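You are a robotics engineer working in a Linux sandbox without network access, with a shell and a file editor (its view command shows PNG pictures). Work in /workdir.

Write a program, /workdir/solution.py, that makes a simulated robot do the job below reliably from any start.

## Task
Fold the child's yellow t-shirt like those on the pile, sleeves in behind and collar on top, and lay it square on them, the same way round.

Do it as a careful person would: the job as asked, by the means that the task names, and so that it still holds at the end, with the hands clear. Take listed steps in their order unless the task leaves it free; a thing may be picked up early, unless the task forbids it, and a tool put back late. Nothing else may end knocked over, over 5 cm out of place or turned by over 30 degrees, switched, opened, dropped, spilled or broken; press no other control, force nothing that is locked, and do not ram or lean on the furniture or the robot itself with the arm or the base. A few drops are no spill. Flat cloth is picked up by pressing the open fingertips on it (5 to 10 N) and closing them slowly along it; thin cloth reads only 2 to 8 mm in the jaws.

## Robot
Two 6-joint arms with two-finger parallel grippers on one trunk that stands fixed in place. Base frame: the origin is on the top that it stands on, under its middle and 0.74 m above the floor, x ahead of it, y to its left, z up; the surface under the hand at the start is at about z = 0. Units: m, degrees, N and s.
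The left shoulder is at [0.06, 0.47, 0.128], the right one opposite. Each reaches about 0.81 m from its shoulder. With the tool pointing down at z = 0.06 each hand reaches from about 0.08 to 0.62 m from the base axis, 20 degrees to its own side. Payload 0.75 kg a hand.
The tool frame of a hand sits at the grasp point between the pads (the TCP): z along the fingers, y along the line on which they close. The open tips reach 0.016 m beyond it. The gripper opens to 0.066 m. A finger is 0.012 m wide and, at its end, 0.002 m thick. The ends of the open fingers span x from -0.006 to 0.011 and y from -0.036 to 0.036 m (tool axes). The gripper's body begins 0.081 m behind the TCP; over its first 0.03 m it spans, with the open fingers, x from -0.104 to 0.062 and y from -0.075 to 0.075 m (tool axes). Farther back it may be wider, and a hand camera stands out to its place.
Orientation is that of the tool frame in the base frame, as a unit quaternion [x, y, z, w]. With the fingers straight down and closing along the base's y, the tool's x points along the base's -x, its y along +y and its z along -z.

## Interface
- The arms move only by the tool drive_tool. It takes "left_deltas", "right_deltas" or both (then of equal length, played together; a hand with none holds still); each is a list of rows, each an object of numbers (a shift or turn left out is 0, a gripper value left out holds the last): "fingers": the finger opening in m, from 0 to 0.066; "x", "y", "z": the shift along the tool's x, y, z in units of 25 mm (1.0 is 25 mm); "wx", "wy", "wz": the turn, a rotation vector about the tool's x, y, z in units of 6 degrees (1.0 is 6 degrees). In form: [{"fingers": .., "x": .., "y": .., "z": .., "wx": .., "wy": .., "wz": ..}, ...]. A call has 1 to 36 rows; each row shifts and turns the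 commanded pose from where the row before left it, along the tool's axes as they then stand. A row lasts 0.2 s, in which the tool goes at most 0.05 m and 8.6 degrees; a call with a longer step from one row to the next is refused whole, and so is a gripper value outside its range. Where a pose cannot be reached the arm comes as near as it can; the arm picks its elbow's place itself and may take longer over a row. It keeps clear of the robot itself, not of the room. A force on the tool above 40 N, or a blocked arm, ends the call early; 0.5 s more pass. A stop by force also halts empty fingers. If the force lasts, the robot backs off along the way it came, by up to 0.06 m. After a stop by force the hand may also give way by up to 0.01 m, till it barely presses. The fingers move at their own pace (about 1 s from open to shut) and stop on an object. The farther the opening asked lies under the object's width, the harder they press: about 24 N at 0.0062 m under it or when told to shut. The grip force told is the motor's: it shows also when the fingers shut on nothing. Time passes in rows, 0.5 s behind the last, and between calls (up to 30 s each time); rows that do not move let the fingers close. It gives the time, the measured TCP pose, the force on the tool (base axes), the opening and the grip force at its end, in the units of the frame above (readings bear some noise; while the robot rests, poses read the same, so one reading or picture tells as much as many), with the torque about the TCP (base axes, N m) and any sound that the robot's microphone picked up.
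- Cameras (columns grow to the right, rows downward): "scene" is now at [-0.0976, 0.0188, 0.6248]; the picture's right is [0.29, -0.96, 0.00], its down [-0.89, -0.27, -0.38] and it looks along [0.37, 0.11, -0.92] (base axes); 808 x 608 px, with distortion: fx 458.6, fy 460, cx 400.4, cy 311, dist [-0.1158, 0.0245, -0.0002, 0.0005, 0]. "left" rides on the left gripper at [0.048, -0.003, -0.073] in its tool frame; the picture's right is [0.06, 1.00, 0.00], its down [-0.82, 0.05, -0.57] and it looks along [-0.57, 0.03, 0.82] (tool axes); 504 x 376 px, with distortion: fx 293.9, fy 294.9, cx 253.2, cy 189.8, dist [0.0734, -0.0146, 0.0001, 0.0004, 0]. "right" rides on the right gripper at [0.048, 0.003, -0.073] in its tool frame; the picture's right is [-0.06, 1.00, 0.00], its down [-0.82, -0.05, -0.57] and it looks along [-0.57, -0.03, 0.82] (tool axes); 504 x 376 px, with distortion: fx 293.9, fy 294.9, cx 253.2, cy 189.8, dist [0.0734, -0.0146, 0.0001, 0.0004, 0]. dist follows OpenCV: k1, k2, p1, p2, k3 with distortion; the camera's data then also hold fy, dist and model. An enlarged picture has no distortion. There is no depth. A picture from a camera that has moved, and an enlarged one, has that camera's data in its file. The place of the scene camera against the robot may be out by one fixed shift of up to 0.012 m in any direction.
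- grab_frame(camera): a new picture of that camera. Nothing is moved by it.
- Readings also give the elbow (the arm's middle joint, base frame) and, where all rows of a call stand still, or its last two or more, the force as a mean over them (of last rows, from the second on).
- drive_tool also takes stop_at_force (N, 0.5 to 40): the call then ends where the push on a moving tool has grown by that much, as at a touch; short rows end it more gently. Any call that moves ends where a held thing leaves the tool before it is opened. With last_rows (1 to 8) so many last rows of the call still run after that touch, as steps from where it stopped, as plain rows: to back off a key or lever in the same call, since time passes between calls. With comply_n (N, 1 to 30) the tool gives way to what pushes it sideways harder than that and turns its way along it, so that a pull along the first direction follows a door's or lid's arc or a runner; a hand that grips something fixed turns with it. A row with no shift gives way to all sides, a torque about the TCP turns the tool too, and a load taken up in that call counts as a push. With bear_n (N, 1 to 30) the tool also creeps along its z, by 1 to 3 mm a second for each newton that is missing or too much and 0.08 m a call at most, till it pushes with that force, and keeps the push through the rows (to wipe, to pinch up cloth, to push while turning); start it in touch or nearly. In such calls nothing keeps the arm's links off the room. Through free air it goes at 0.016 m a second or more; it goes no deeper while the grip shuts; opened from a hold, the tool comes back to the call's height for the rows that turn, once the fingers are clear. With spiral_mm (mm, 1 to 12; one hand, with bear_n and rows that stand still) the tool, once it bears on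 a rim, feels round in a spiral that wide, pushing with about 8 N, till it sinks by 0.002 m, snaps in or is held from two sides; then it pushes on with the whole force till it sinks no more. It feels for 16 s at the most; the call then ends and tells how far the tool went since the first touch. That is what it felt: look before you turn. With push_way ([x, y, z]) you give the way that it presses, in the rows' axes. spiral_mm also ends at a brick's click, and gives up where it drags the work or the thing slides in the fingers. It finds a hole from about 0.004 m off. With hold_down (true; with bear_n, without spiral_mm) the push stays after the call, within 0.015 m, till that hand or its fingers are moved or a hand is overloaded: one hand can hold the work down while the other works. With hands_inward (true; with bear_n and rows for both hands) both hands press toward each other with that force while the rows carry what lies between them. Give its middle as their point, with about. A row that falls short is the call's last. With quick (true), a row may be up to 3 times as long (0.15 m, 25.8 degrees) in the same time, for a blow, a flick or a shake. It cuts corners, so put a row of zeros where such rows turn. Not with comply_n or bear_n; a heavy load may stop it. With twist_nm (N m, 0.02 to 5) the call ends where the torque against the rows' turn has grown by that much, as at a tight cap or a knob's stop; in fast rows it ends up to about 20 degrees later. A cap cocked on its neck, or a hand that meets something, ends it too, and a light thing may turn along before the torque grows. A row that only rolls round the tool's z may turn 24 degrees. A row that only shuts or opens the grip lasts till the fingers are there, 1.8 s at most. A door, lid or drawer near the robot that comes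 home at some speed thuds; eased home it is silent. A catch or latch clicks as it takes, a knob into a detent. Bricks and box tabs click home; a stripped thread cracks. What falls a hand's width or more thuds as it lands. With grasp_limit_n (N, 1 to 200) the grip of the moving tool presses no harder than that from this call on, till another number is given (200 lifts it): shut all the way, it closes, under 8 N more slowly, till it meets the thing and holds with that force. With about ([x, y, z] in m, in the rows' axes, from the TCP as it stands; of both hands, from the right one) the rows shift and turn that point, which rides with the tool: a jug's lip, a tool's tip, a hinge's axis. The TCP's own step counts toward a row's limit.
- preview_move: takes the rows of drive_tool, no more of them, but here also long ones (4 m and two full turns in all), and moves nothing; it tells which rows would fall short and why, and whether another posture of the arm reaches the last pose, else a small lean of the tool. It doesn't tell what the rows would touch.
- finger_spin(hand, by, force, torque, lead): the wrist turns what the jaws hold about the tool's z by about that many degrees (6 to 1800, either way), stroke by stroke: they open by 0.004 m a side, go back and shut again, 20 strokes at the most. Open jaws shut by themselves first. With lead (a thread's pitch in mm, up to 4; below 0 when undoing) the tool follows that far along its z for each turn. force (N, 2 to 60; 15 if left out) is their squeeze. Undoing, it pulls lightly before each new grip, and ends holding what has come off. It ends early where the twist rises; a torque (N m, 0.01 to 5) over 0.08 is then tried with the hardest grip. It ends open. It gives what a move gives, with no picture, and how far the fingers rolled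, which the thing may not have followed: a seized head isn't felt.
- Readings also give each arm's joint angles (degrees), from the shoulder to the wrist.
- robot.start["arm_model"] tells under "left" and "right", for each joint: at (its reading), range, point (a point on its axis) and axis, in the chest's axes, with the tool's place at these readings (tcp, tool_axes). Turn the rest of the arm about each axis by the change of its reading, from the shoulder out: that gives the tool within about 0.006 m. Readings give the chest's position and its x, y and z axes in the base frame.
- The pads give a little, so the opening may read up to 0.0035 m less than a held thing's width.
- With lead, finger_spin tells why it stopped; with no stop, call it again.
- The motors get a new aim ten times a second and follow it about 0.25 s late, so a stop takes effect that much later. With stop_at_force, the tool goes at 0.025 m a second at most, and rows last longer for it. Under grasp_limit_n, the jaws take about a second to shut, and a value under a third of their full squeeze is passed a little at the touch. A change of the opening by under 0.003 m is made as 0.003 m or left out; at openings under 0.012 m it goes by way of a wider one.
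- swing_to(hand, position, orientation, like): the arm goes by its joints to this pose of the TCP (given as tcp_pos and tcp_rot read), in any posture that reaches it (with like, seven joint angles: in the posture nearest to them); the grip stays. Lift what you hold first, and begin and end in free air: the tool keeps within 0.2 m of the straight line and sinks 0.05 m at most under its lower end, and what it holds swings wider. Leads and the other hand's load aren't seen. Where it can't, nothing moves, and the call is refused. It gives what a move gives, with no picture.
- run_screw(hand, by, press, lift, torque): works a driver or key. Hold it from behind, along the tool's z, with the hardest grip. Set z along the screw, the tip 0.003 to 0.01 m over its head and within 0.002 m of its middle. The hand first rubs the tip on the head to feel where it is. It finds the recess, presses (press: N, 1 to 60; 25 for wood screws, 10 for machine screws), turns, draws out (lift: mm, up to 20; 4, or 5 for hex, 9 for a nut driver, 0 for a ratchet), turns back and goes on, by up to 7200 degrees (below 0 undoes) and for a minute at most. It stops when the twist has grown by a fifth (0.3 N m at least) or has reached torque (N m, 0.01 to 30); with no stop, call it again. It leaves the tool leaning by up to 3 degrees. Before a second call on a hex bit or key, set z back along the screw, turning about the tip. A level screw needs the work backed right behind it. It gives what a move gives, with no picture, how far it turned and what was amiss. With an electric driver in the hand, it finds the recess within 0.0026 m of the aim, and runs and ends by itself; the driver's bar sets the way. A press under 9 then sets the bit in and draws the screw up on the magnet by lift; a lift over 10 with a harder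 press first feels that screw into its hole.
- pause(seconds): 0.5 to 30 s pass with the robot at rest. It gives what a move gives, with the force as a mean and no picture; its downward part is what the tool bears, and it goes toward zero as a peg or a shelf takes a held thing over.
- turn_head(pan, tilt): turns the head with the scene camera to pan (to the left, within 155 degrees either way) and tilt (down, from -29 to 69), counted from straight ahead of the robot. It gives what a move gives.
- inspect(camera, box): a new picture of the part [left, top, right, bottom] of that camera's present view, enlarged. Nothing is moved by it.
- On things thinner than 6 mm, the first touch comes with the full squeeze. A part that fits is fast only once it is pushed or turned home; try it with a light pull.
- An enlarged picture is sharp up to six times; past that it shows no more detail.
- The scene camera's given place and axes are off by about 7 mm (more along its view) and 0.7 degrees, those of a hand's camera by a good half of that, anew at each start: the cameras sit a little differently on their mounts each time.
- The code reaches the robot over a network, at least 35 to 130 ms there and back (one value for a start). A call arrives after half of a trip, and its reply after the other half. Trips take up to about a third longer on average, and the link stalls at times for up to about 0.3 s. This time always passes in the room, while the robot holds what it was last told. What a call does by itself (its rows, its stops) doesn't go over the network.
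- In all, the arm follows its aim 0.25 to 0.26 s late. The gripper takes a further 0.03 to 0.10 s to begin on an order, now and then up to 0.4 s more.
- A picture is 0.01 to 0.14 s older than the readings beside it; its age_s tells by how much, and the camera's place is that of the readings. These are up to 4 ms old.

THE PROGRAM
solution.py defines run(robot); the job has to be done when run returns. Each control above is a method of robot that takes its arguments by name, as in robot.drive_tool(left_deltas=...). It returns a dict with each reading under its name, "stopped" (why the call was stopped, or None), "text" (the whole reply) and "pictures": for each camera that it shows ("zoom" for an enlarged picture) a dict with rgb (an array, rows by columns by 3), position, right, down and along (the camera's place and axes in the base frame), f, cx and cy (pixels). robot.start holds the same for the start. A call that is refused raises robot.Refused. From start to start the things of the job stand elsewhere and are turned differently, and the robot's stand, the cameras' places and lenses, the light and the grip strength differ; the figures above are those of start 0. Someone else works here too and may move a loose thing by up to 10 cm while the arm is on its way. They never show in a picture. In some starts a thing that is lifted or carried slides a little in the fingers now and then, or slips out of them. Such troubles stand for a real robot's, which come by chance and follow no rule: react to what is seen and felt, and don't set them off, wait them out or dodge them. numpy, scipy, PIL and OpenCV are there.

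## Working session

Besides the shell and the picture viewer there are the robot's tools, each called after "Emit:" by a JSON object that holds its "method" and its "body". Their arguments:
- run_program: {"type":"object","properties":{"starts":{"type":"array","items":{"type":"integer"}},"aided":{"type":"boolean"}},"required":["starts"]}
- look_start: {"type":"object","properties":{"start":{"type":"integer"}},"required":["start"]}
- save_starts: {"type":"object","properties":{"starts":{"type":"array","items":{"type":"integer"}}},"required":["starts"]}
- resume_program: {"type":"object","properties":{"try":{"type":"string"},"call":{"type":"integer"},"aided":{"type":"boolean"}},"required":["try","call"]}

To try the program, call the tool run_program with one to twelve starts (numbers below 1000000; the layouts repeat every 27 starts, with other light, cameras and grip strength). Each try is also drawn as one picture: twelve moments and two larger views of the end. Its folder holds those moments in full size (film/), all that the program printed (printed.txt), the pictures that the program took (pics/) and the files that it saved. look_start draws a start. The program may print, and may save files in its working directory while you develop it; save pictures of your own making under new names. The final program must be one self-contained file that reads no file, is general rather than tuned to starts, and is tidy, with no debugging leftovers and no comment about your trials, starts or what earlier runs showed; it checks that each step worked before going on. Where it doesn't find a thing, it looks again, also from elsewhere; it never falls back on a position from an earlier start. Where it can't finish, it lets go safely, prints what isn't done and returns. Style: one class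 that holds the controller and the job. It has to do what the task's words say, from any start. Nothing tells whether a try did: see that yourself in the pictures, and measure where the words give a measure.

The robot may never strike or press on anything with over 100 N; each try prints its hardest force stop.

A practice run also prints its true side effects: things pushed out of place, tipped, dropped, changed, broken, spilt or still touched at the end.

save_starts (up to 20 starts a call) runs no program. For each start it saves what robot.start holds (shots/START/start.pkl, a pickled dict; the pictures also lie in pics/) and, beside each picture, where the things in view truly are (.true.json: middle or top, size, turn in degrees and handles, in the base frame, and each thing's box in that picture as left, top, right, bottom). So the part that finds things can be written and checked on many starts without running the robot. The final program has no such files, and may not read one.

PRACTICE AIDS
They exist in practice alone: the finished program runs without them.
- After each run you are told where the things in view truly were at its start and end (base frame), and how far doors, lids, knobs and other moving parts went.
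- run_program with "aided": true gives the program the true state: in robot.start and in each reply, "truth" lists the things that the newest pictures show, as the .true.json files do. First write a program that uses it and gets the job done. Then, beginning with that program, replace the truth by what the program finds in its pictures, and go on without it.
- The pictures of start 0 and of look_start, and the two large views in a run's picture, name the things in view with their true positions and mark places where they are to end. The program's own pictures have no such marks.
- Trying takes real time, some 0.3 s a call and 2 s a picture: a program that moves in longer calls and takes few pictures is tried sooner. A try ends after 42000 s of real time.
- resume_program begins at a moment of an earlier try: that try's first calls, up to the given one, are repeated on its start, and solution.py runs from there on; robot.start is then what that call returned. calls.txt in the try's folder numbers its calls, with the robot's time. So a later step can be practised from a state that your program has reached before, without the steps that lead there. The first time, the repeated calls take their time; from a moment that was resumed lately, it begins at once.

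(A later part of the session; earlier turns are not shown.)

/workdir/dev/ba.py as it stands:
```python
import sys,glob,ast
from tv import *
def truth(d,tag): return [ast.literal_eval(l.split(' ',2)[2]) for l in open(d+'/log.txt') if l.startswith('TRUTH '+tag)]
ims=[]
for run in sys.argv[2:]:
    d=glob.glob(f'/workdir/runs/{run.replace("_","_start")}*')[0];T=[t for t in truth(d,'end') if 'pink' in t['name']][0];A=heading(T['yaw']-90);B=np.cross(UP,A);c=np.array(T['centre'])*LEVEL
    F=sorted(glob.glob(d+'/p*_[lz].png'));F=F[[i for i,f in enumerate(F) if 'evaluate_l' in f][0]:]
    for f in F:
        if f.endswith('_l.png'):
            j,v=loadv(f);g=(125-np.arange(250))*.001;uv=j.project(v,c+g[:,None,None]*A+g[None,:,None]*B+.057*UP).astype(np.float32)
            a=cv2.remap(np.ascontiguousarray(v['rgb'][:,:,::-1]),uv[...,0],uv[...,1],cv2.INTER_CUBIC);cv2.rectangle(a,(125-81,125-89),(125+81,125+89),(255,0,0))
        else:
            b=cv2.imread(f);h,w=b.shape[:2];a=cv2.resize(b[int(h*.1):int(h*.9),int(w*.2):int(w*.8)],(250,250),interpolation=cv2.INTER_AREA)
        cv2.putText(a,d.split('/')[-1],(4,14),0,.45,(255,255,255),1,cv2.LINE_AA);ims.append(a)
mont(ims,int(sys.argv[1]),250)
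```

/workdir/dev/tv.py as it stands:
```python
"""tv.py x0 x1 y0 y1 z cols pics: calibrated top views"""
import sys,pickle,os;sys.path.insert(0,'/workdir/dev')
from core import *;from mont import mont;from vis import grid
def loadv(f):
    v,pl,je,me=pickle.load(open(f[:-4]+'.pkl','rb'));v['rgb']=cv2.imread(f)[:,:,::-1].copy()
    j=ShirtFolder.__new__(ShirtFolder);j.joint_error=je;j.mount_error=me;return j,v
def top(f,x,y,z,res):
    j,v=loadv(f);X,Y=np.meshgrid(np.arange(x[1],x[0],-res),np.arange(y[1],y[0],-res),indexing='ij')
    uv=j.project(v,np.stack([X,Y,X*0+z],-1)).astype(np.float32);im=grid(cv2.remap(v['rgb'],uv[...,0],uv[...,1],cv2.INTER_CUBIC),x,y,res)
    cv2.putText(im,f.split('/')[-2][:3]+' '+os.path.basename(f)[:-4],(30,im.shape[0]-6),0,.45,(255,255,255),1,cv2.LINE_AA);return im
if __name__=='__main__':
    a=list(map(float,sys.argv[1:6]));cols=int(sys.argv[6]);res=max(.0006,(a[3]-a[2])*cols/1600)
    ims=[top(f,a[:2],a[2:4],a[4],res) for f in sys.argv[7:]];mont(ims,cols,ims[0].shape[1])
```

```bash
cd /workdir && cp dev/core.py solution.py; python3 dev/ba.py 6 $(ls runs | tail -8 | cut -c1-3); for d in $(ls runs | tail -8); do echo $d $(grep ' stroke ' runs/$d/log.txt | tail -2 | head -1 | cut -c1-90); done
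```

```text
079_start743 #155 stroke l t209 r101 [216 358 49] e [ 0 1 -1] F [0.6, -0.9, 2.1] op 65.7
080_start747 #149 stroke l t203 r95 [233 346 51] e [-1 -2 0] F [-0.2, -1.0, 3.8] op 65.9
081_start50 #146 stroke l t196 r86 [227 425 53] e [0 0 1] F [1.2, 0.2, 2.5] op 65.6
082_start730 #155 stroke l t201 r1337 [212 394 49] e [-3 0 -2] F [-5.0, 0.8, -0.6] op 65.5
083_start732 #150 stroke l t199 r1034 [220 381 53] e [ 0 -3 2] F [5.6, -3.8, -2.2] op 66.1
084_start739 #155 stroke l t201 r1075 [226 397 49] e [-2 -1 -4] F [-2.9, 3.2, 1.4] op 65.8
085_start748 #150 stroke l t197 r1279 [266 312 53] e [2 1 0] F [-4.1, 2.8, 1.1] op 65.5
086_start104 #157 stroke l t212 r913 [221 444 54] e [0 3 0] F [1.1, -0.7, 2.0] op 65.9
```

View /workdir/m.png

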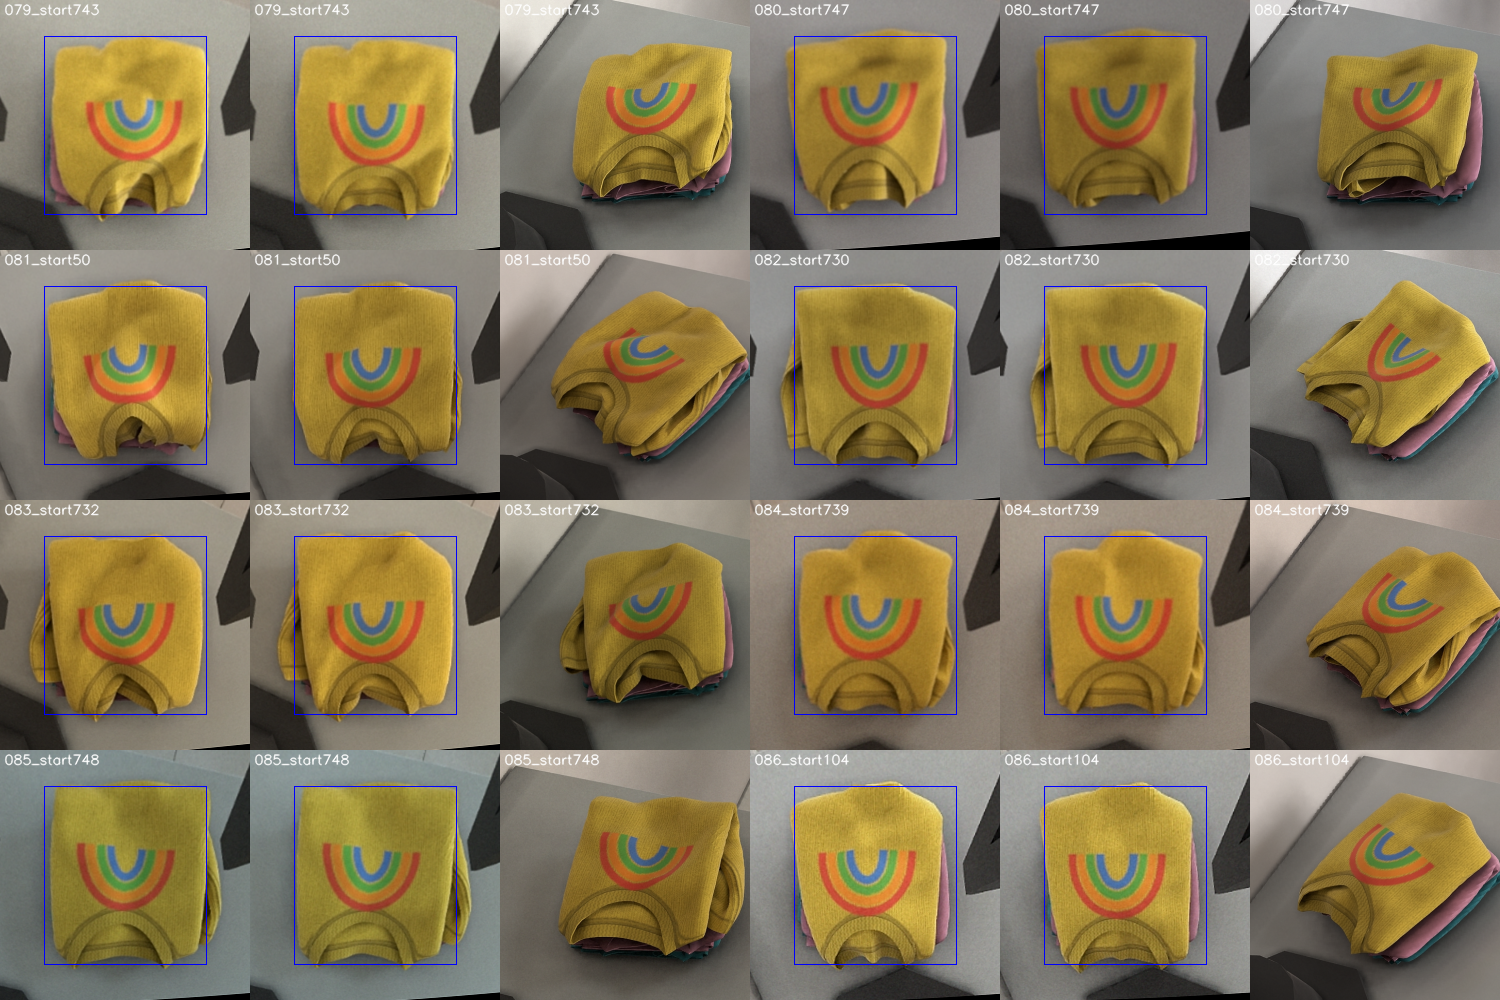

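```bash
cd /workdir && md5sum solution.py dev/core.py && sed -n 1,470p dev/core.py
```

```text
a2ebc231a611ca6e4d138ad3499759b9  solution.py
a2ebc231a611ca6e4d138ad3499759b9  dev/core.py
"""Folds the yellow t-shirt like those on the pile and lays it square on top of them.

The shirt lies face down. Its sides are folded in and its hem is brought over to the shoulders. The packet is
then lifted by its fold, turned round as it hangs, and laid out chest up on the pile.
"""
from contextlib import suppress

import cv2
import numpy as np
from scipy.ndimage import binary_fill_holes, map_coordinates
from scipy.optimize import least_squares
from scipy.spatial.transform import Rotation

HANDS = ("left", "right")
SIDES = {"left": 1, "right": -1}
UP = np.array([0.0, 0.0, 1.0])
LEVEL = np.array([1.0, 1.0, 0.0])
TIP = np.array([0.0, 0.0, 0.016])       # fingertips in the tool frame
OPEN = 0.066
HEAD_POSES = ((15, 56), (0, 60), (30, 52), (-20, 56), (15, 45))     # pan and tilt to look from
GRID = np.stack(np.meshgrid(np.arange(0.0, 0.6, 0.001), np.arange(-0.45, 0.65, 0.001), 0.0,
                            indexing="ij"), -1)[:, :, 0]            # the table in millimetre cells

FLAT_Z, STRIP_Z, PACKET_Z = 0.002, 0.008, 0.015     # height of the shirt's outline: open, sides in, halved
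RIM = 0.7                               # height of the pile's outline, as a part of its whole height
ROUNDING = 0.007                        # the pile is this much larger than its outline seems
SLEEVE_SLACK = 0.09                     # a sleeve is carried this much short of its mirror image, then drawn on
CREASE_BULGE = 0.001                    # a side's crease eases outward by this much when the sleeve is let go
HEM_INSET, SIDE_INSET = 0.010, 0.016    # where the hem's corners are pinched
HEM_ROLL = 88                           # degrees outward that the wrists can face all the way to the shoulders
FOLD_ALLOWANCE = 0.016                  # the chest half gets this much more than half of the length
HEM_OFFSET = 0.004                      # the hem goes this far left, as the halves shear when they are laid out
SCOOP_TILT, SCOOP_OPENING = 25, 0.063   # the fingers as they take the packet by its fold
DRAG = 0.028                            # the collar lands this far short of its place, so that drawing smooths it
LAYING_SKEW = 2.0                       # degrees that the laying path bears right, against the hanging cloth's twist
BASE_RADIUS = 0.124                     # the room that the left arm's base takes up, with some to spare
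EDGE_TOLERANCE, JUT_TOLERANCE, COLLAR_TOLERANCE, TWIST_TOLERANCE = 0.025, 0.015, 0.015, 12


def heading(degrees):
    return np.array([np.cos(np.radians(degrees)), np.sin(np.radians(degrees)), 0.0])


def bearing(vector):
    return np.degrees(np.arctan2(vector[1], vector[0]))


def turn(rotvec):
    return cv2.Rodrigues(np.asarray(rotvec, float))[0]


def rotvec(matrix):
    return Rotation.from_matrix(matrix).as_rotvec()


def fingers_down(yaw, tilt=0.0, toward=0.0):
    """Tool axes: the hand camera faces the heading yaw, the fingers lean by tilt to the heading toward."""
    return turn(np.radians(tilt) * heading(toward - 90)) @ turn(np.radians(yaw) * UP) @ np.diag([-1.0, 1.0, -1.0])


def grown(mask, cells):
    return cv2.distanceTransform((~mask).astype(np.uint8), cv2.DIST_L2, 5) <= cells


def shrunk(mask, cells):
    return ~grown(~mask, cells)


def bridged(mask, cells):
    return shrunk(grown(mask, cells), cells) | mask


def patches(mask):
    """The connected parts of a mask, largest first."""
    _, labels, stats, _ = cv2.connectedComponentsWithStats(mask.astype(np.uint8))
    return [labels == label + 1 for label in np.argsort(-stats[1:, cv2.CC_STAT_AREA])[:6]] or [mask]


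def require(condition, trouble):
    if not condition:
        raise RuntimeError(trouble)


class ShirtFolder:
    """Poses are the true ones of the point between the fingertips, as (position, axes).

    Directions called "along" run from the collar down the shirt, "across" to the left of that.
    """

    def __init__(self, robot):
        self.robot = robot
        self.troubles = (RuntimeError, ValueError, robot.Refused)
        self.state = robot.start
        self.model = robot.start["arm_model"]
        self.chest = np.array(robot.start["chest position"], float)
        self.joint_error = {hand: np.zeros(7) for hand in HANDS}
        self.mount_error = {camera: np.zeros(6) for camera in HANDS + ("scene",)}
        self.lag_sums = {hand: np.tile([[0.1, 0.0, 0.0], [0.0, 0.02, 0.0]], (7, 1, 1)) for hand in HANDS}
        self.command, self.goal, self.trim, self.posture, self.drift = {}, {}, {}, {}, {}
        self.trail = {}                 # for each hand that holds cloth, the poses by which to put it back
        self.overview = self.along = self.pile = self.laid = None
        self.stacked = False
        for hand in HANDS:
            self.restart(hand)

    # ---------------------------------------------------------------- kinematics

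    def joints(self, hand):
        return np.radians(self.state[hand + "_joint angles"])

    def chain(self, hand, joints):
        """The tool's pose, and a point and the axis of each joint, at these joint angles."""
        model = self.model[hand]
        axes, shift = np.eye(3), self.chest
        hinges = []
        angles = joints - np.radians(model["at"])
        for angle, point, axis in zip(angles, np.array(model["point"]), np.array(model["axis"])):
            hinges.append((axes @ point + shift, axes @ axis))
            step = turn(angle * axis)
            shift, axes = shift + axes @ (point - step @ point), axes @ step
        return axes @ model["tcp"] + shift, axes @ np.transpose(model["tool_axes"]), np.array(hinges)

    @staticmethod
    def displacement(hinges, angles):
        """The rigid motion that the hand makes when the joints turn on by these angles."""
        axes, shift = np.eye(3), np.zeros(3)
        for (point, axis), angle in zip(hinges, angles):
            step = turn(angle * axis)
            shift, axes = shift + axes @ (point - step @ point), axes @ step
        return shift, axes

    def solve(self, hand, position, axes, joints):
        """Joint angles near the given ones for a pose of the tool."""
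        for _ in range(6):
            at, turned, hinges = self.chain(hand, joints)
            miss = np.r_[position - at, 0.2 * rotvec(axes @ turned.T)]
            slope = np.c_[np.cross(hinges[:, 1], at - hinges[:, 0]), 0.2 * hinges[:, 1]]
            joints = joints + slope @ np.linalg.solve(slope.T @ slope + 1e-4 * np.eye(6), miss)
        return joints

    def reading(self, hand):
        """The tool's pose as the motors tell it."""
        return np.array(self.state[hand + "_tcp_pos"]), Rotation.from_quat(self.state[hand + "_tcp_rot"]).as_matrix()

    def pose(self, hand):
        """The fingertips' pose with the arm's errors taken out."""
        position, axes = self.reading(hand)
        shift, turned = self.displacement(self.chain(hand, self.joints(hand))[2], self.joint_error[hand])
        return turned @ (position + axes @ TIP) + shift, turned @ axes

    def resync(self, hand):
        """Makes the hand's goal the pose that it has."""
        self.goal[hand], self.posture[hand] = self.pose(hand), self.joints(hand) + self.joint_error[hand]
        self.trim[hand], self.drift[hand] = np.zeros(3), np.zeros(7)

    def restart(self, hand):
        """Goes on from where the hand is, as the robot's own rows do after a stop."""
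        self.command[hand] = self.reading(hand)
        self.resync(hand)

    def loads(self, hand):
        """What makes each joint rest off its aim: the way it last turned (friction) and the hand's lever (weight)."""
        position, _, hinges = self.chain(hand, self.posture[hand])
        lever = np.cross(hinges[:, 1], (hinges[5, 0] + position) / 2 - hinges[:, 0])[:, 2]
        return np.c_[self.drift[hand], lever]

    def learn_lag(self, hand):
        """Adds how far the joints now rest from their aim to the least-squares sums that predict it."""
        joints, loads = self.joints(hand), self.loads(hand)
        position, axes, _ = self.chain(hand, joints)
        (at, turned), (aim, aim_axes) = self.reading(hand), self.command[hand]
        lag = joints - self.solve(hand, position + aim - at, aim_axes @ turned.T @ axes, joints)
        self.lag_sums[hand] += loads[:, :, None] * np.c_[loads, lag][:, None, :]

    def aim(self, hand, position, axes):
        """The pose to command next, so that the fingertips truly come to this one."""
        position = position + self.trim[hand] - axes @ TIP
        before, self.posture[hand] = self.posture[hand], self.solve(hand, position, axes, self.posture[hand])
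        self.drift[hand] = np.clip(self.drift[hand] + (self.posture[hand] - before) / np.radians(0.5), -1, 1)
        sums = self.lag_sums[hand]
        lag = (np.linalg.solve(sums[..., :2], sums[..., 2:])[..., 0] * self.loads(hand)).sum(1)
        shift, turned = self.displacement(self.chain(hand, self.posture[hand])[2], -self.joint_error[hand] - lag)
        return turned @ position + shift, turned @ axes

    # ---------------------------------------------------------------- motion

    def rows(self, waypoints):
        """Rows that take each hand on to its (position, axes, opening)."""
        steps = {}
        for hand, (position, axes, _) in waypoints.items():
            (start, turned), self.command[hand] = self.command[hand], self.aim(hand, position, axes)
            steps[hand] = turned.T @ (self.command[hand][0] - start), rotvec(turned.T @ self.command[hand][1])
            self.goal[hand] = position, axes
        count = 1 + int(max(max(np.linalg.norm(shift) / 0.049, np.degrees(np.linalg.norm(swing)) / 8.4)
                            for shift, swing in steps.values()))
        rows = [{} for _ in range(count)]
        for hand, (shift, swing) in steps.items():
            for index, row in enumerate(rows):
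                step = np.r_[turn(-swing * index / count) @ shift / 0.025, np.degrees(swing) / 6] / count
                row[hand] = dict(zip(("x", "y", "z", "wx", "wy", "wz"), step.round(5).tolist()))
                if waypoints[hand][2] is not None:
                    row[hand]["fingers"] = round(float(waypoints[hand][2]), 5)
        return rows

    def follow(self, paths):
        """Plays equally long lists of (position, axes, opening), one for each hand; None keeps the opening."""
        waypoints = [dict(zip(paths, points)) for points in zip(*paths.values())]
        while waypoints:
            part = waypoints[:20]
            rows = [row for points in part for row in self.rows(points)]
            if not all(self.drive({hand: [row[hand] for row in rows[first:first + 36]] for hand in paths})
                       for first in range(0, len(rows), 36)):
                misses = [max(np.linalg.norm(self.goal[hand][0] - points[hand][0]) for hand in paths)
                          for points in part]
                require(min(misses) < 0.03, "the place is out of the arm's reach")
                part = part[:np.argmin(misses) + 1]
            for hand in set(paths) & set(self.trail):
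                self.trail[hand] += [points[hand][:2] for points in part]
            require(all(map(self.holds, self.trail)), "the cloth slipped out of the fingers")
            waypoints = waypoints[len(part):]

    def drive(self, rows):
        """Sends rows to the arms; tells whether all of them could be reached."""
        self.state = self.robot.drive_tool(**{hand + "_deltas": deltas for hand, deltas in rows.items()})
        short = self.state["stopped"] or "out of reach" in self.state["text"]
        if short:
            for hand in rows:
                self.restart(hand)
        require(not self.state["stopped"], f"the arm was stopped ({self.state['stopped']})")
        return not short

    def move(self, goals, step=0.035):
        """Takes each hand straight to its (position, axes, opening); None keeps the axes or the opening."""
        spans = {}
        for hand, (position, axes, _) in goals.items():
            start, turned = self.goal[hand]
            spans[hand] = position - start, np.zeros(3) if axes is None else rotvec(axes @ turned.T)
        count = 1 + int(max(max(np.linalg.norm(shift) / step, np.degrees(np.linalg.norm(swing)) / 6.5)
                            for shift, swing in spans.values()))
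        self.follow({hand: [(self.goal[hand][0] + shift * part, turn(swing * part) @ self.goal[hand][1], goals[hand][2])
                            for part in np.arange(1, count + 1) / count]
                     for hand, (shift, swing) in spans.items()})
        for hand, (position, _, _) in goals.items():
            if position[2] > 0.035 and hand not in self.trail:
                self.learn_lag(hand)

    def shift(self, hands, by, step=0.02):
        self.move({hand: (self.goal[hand][0] + by, None, None) for hand in hands}, step)

    def settle(self, hands):
        """Takes out what is left between the goal and the hand."""
        for _ in range(2):
            misses = {hand: self.goal[hand][0] - self.pose(hand)[0] for hand in hands}
            misses = {hand: miss for hand, miss in misses.items() if np.linalg.norm(miss) > 0.0025}
            if not misses:
                return
            for hand, miss in misses.items():
                self.trim[hand] = np.clip(self.trim[hand] + 0.7 * miss, -0.015, 0.015)
            self.follow({hand: [(*self.goal[hand], None)] for hand in misses})

    def park(self, hands=HANDS):
        """Takes the hands up and aside, out of the scene camera's view of the work."""
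        goals = {}
        for hand in hands:
            self.trim[hand] = np.zeros(3)
            goals[hand] = np.array([0.33, SIDES[hand] * 0.30, 0.24]), fingers_down(-35 * SIDES[hand]), OPEN
        self.move(goals, 0.04)

    # ---------------------------------------------------------------- gripping

    def holds(self, hand):
        return self.state[hand + "_opening"] > 0.0007

    def press(self, hands, force):
        """Lowers the fingertips till they bear with about this force, beyond the 3 N that friction shows."""
        for _ in range(5):
            missing = {hand: force + 3 - self.state[hand + "_ft_force"][2] for hand in hands}
            deeper = {hand: [(self.goal[hand][0] - UP * min(0.0013 * miss, 0.006), self.goal[hand][1], None)]
                      for hand, miss in missing.items() if miss > 1.2}
            if not deeper:
                return
            self.follow(deeper)

    def touch_down(self, grips, opening, force, mask, height):
        """Sets the open fingers of each hand down at its (position, axes), if the shirt still lies as in the mask."""
        rest = {hand: position + UP * abs(axes[2, 1]) * opening / 2 for hand, (position, axes) in grips.items()}
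        self.move({hand: (rest[hand] + 0.09 * UP, grips[hand][1], opening) for hand in grips}, 0.04)
        self.shift(grips, -0.05 * UP)
        self.settle(grips)
        strayed = self.cloth(self.picture("scene"), height) & ~grown(mask | self.cloth(self.overview, height), 7)
        require(strayed.sum() < 400, "the shirt was moved")
        self.follow({hand: [(rest[hand] + over * UP, grips[hand][1], None) for over in (0.028, 0.016, 0.006, -0.004)]
                     for hand in grips})
        self.press(grips, force)

    def shut(self, hands):
        self.drive({hand: [{"fingers": 0.0}] for hand in hands})
        require(all(map(self.holds, hands)), "the fingers got no hold of the cloth")
        for hand in hands:
            self.trail[hand], self.trim[hand] = [self.pose(hand)], np.zeros(3)

    def release(self, hands, opening):
        for hand in hands:
            self.trail.pop(hand, None)
        self.drive({hand: [{"fingers": opening}] for hand in hands})

    def swing_clear(self, hand):
        """Parks a hand by way of the posture that its arm began the job in."""
        start = self.robot.start
        self.state = self.robot.swing_to(hand=hand, position=start[hand + "_tcp_pos"],
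                                         orientation=start[hand + "_tcp_rot"], like=start[hand + "_joint angles"])
        self.restart(hand)
        self.park([hand])

    def withdraw(self):
        """Lifts the empty hands and parks them, going by their joints where the straight way is barred."""
        with suppress(*self.troubles):
            self.move({hand: (position + np.clip(0.24 - position[2], 0, 0.09) * UP, None, None)
                       for hand, (position, _) in self.goal.items()}, 0.02)
        try:
            self.park()
        except self.troubles:
            for hand in HANDS:
                with suppress(*self.troubles):
                    self.swing_clear(hand)

    def back_out(self):
        """Lays held cloth back where it was taken up, lets go, and takes the hands clear."""
        trails, self.trail = self.trail, {}
        if any(map(self.holds, trails)):
            with suppress(*self.troubles):
                self.follow({hand: [(*pose, None) for pose in trail[::-1]] for hand, trail in trails.items()})
        with suppress(*self.troubles):
            self.release(HANDS, 0.03)
        self.withdraw()

    @staticmethod
    def arch(start, end, height, rows, bulge=0.0):
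        """Points of an arched path, with the part of the way that each has come."""
        parts = np.linspace(0, 1, rows + 1)[1:]
        parts = (parts + (1 - np.cos(np.pi * parts)) / 2) / 2
        lift = UP * (height - (start[2] + end[2]) / 2) + bulge
        return [(start + (end - start) * part + lift * np.sin(np.pi * part), part) for part in parts]

    # ---------------------------------------------------------------- cameras

    def picture(self, camera, box=None):
        """A picture with the camera's place as the robot gives it."""
        reply = self.robot.inspect(camera=camera, box=box) if box else self.robot.grab_frame(camera=camera)
        shot = next(iter(reply["pictures"].values()))
        lens = np.array([[shot["f"], 0, shot["cx"]], [0, shot.get("fy", shot["f"]), shot["cy"]], [0, 0, 1]])
        axes = Rotation.from_matrix(np.transpose([shot["right"], shot["down"], shot["along"]])).as_matrix()
        hinges = self.chain(camera, self.joints(camera))[2] if camera in HANDS else None
        return dict(camera=camera, rgb=shot["rgb"], lens=lens, dist=np.array(shot.get("dist", np.zeros(5)), float),
                    given=(np.array(shot["position"]), axes), hinges=hinges)

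    def place(self, view):
        """The true position and axes of the camera that took the picture."""
        position, axes = view["given"]
        error = self.mount_error[view["camera"]]
        position, axes = position + axes @ error[3:], axes @ turn(error[:3])
        if view["hinges"] is None:
            return position, axes
        shift, turned = self.displacement(view["hinges"], self.joint_error[view["camera"]])
        return turned @ position + shift, turned @ axes

    def project(self, view, points):
        position, axes = self.place(view)
        local = (points - position) @ axes
        flat = local[..., :2] / np.maximum(local[..., 2:], 1e-6)
        square = np.minimum((flat ** 2).sum(-1, keepdims=True), 2.0)
        flat = flat * (1 + view["dist"][0] * square + view["dist"][1] * square ** 2)
        return flat * np.diag(view["lens"])[:2] + view["lens"][:2, 2]

    def meet(self, view, rays, height):
        """Where rays of the camera meet a level plane."""
        position, axes = self.place(view)
        rays = rays @ axes.T
        return position + rays * ((height - position[2]) / rays[:, 2:])

    def from_above(self, view, image, height):
        """The image laid out on the millimetre grid of a level plane."""
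        pixels = self.project(view, GRID + height * UP).astype(np.float32)
        return cv2.remap(image, pixels[..., 0], pixels[..., 1], cv2.INTER_LINEAR)

    def footprint(self, view, mask, *heights):
        """The grid cells that a thing covers, given its mask in a picture and the heights of its rim."""
        cells = np.all([self.from_above(view, mask.astype(np.uint8) * 255, height) > 127 for height in heights], 0)
        return grown(shrunk(cells, 1.5), 1.5)

    def close_up(self, points, margin=0.04):
        """An enlarged scene picture of the surroundings of these points."""
        corners = np.array(np.meshgrid(*zip(points.min(0) - margin * LEVEL, points.max(0) + margin))).reshape(3, -1).T
        pixels, size = self.project(self.overview, corners), self.overview["rgb"].shape[1::-1]
        box = np.r_[pixels.min(0).clip(0, size), pixels.max(0).clip(0, size)]
        return self.picture("scene", box.astype(int).tolist())

    def in_view(self, points):
        """Whether the points keep clear of the overview's border."""
        pixels = self.project(self.overview, points)
        return (pixels > 4).all() and (pixels < np.subtract(self.overview["rgb"].shape[1::-1], 5)).all()

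    def search(self, find):
        """Runs find on a new overview of the scene, turning the head elsewhere for as long as it fails."""
        for pan, tilt in HEAD_POSES[1:] + HEAD_POSES[:1]:
            self.overview = self.picture("scene")
            try:
                return find()
            except self.troubles as trouble:
                missing = trouble
            self.state = self.robot.turn_head(pan=pan, tilt=tilt)
        raise missing

    # ---------------------------------------------------------------- seeing the shirt

    @staticmethod
    def yellow(rgb):
        hue, saturation, value = cv2.split(cv2.cvtColor(cv2.GaussianBlur(rgb, (0, 0), 0.7), cv2.COLOR_RGB2HSV))
        return (hue > 14) & (hue < 36) & (saturation > 120) & (value > 40)

    def cloth(self, view, *heights):
        """The grid cells that the yellow shirt covers, with its print and the dark gaps between its layers."""
        mask = patches(bridged(self.footprint(view, self.yellow(view["rgb"]), *heights), 5))[0]
        return binary_fill_holes(bridged(mask, 10))

    def find_shirt(self, height):
        """Finds the shirt in the overview, then takes its outline from an enlarged picture."""
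        points = GRID[self.cloth(self.overview, height)] + height * UP
        require(len(points) > 8000 and self.in_view(points), "the yellow shirt is not in sight")
        return self.cloth(self.close_up(points), height)

    def look(self, height):
        return self.search(lambda: self.find_shirt(height))

    @staticmethod
    def edge(points, along, side, first, last):
        """A point on the left (side 1) or right edge between two parts of the length, and the edge's direction."""
        across = np.cross(UP, along)
        u, v = points @ along, side * points @ across
        stations = u.min() + np.ptp(u) * np.linspace(first, last, 9)
        reach = side * np.array([v[np.abs(u - station) < 0.003].max() for station in stations])
        slope = np.polyfit(stations, reach, 1)[0]
        return stations.mean() * along + reach.mean() * across, heading(bearing(along + slope * across))

    def rectangle(self, mask, along):
        """The rectangle that a folded shirt fills, and how far cloth juts out of it."""
        left, right = (self.edge(GRID[mask], along, side, 0.2, 0.85)[0] for side in SIDES.values())
        across, middle = np.cross(UP, along), (left + right) / 2
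        u, v = (GRID[mask] - middle) @ along, (GRID[mask] - middle) @ across
        near, far, width = u.min(), u[np.abs(v) < 0.015].max(initial=0), (left - right) @ across
        return dict(along=along, across=across, length=far - near, width=width, mask=mask,
                    collar=middle + near * along, end=middle + far * along, centre=middle + (near + far) / 2 * along,
                    jut=max(np.abs(v).max() - width / 2, u.max() - far))

    def centre_line(self, mask, along, *spans):
        """Points midway between the shirt's sides, one for each span of its length."""
        return [sum(self.edge(GRID[mask], along, side, *span)[0] for side in SIDES.values()) / 2 for span in spans]

    def measure_folded(self, mask):
        """The rectangle of the shirt with its sides folded in, running midway between these."""
        along = self.along
        for _ in range(3):
            along = heading(bearing(sum(self.edge(GRID[mask], along, side, 0.2, 0.85)[1] for side in SIDES.values())))
        return self.rectangle(mask, along)

    @staticmethod
    def direction_of(mask):
        """The way that the spread shirt runs: along its line of symmetry, away from the sleeves."""
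        points = GRID[mask]
        centre, sample, filled = points.mean(0), points[::37], mask.astype(np.float32)
```

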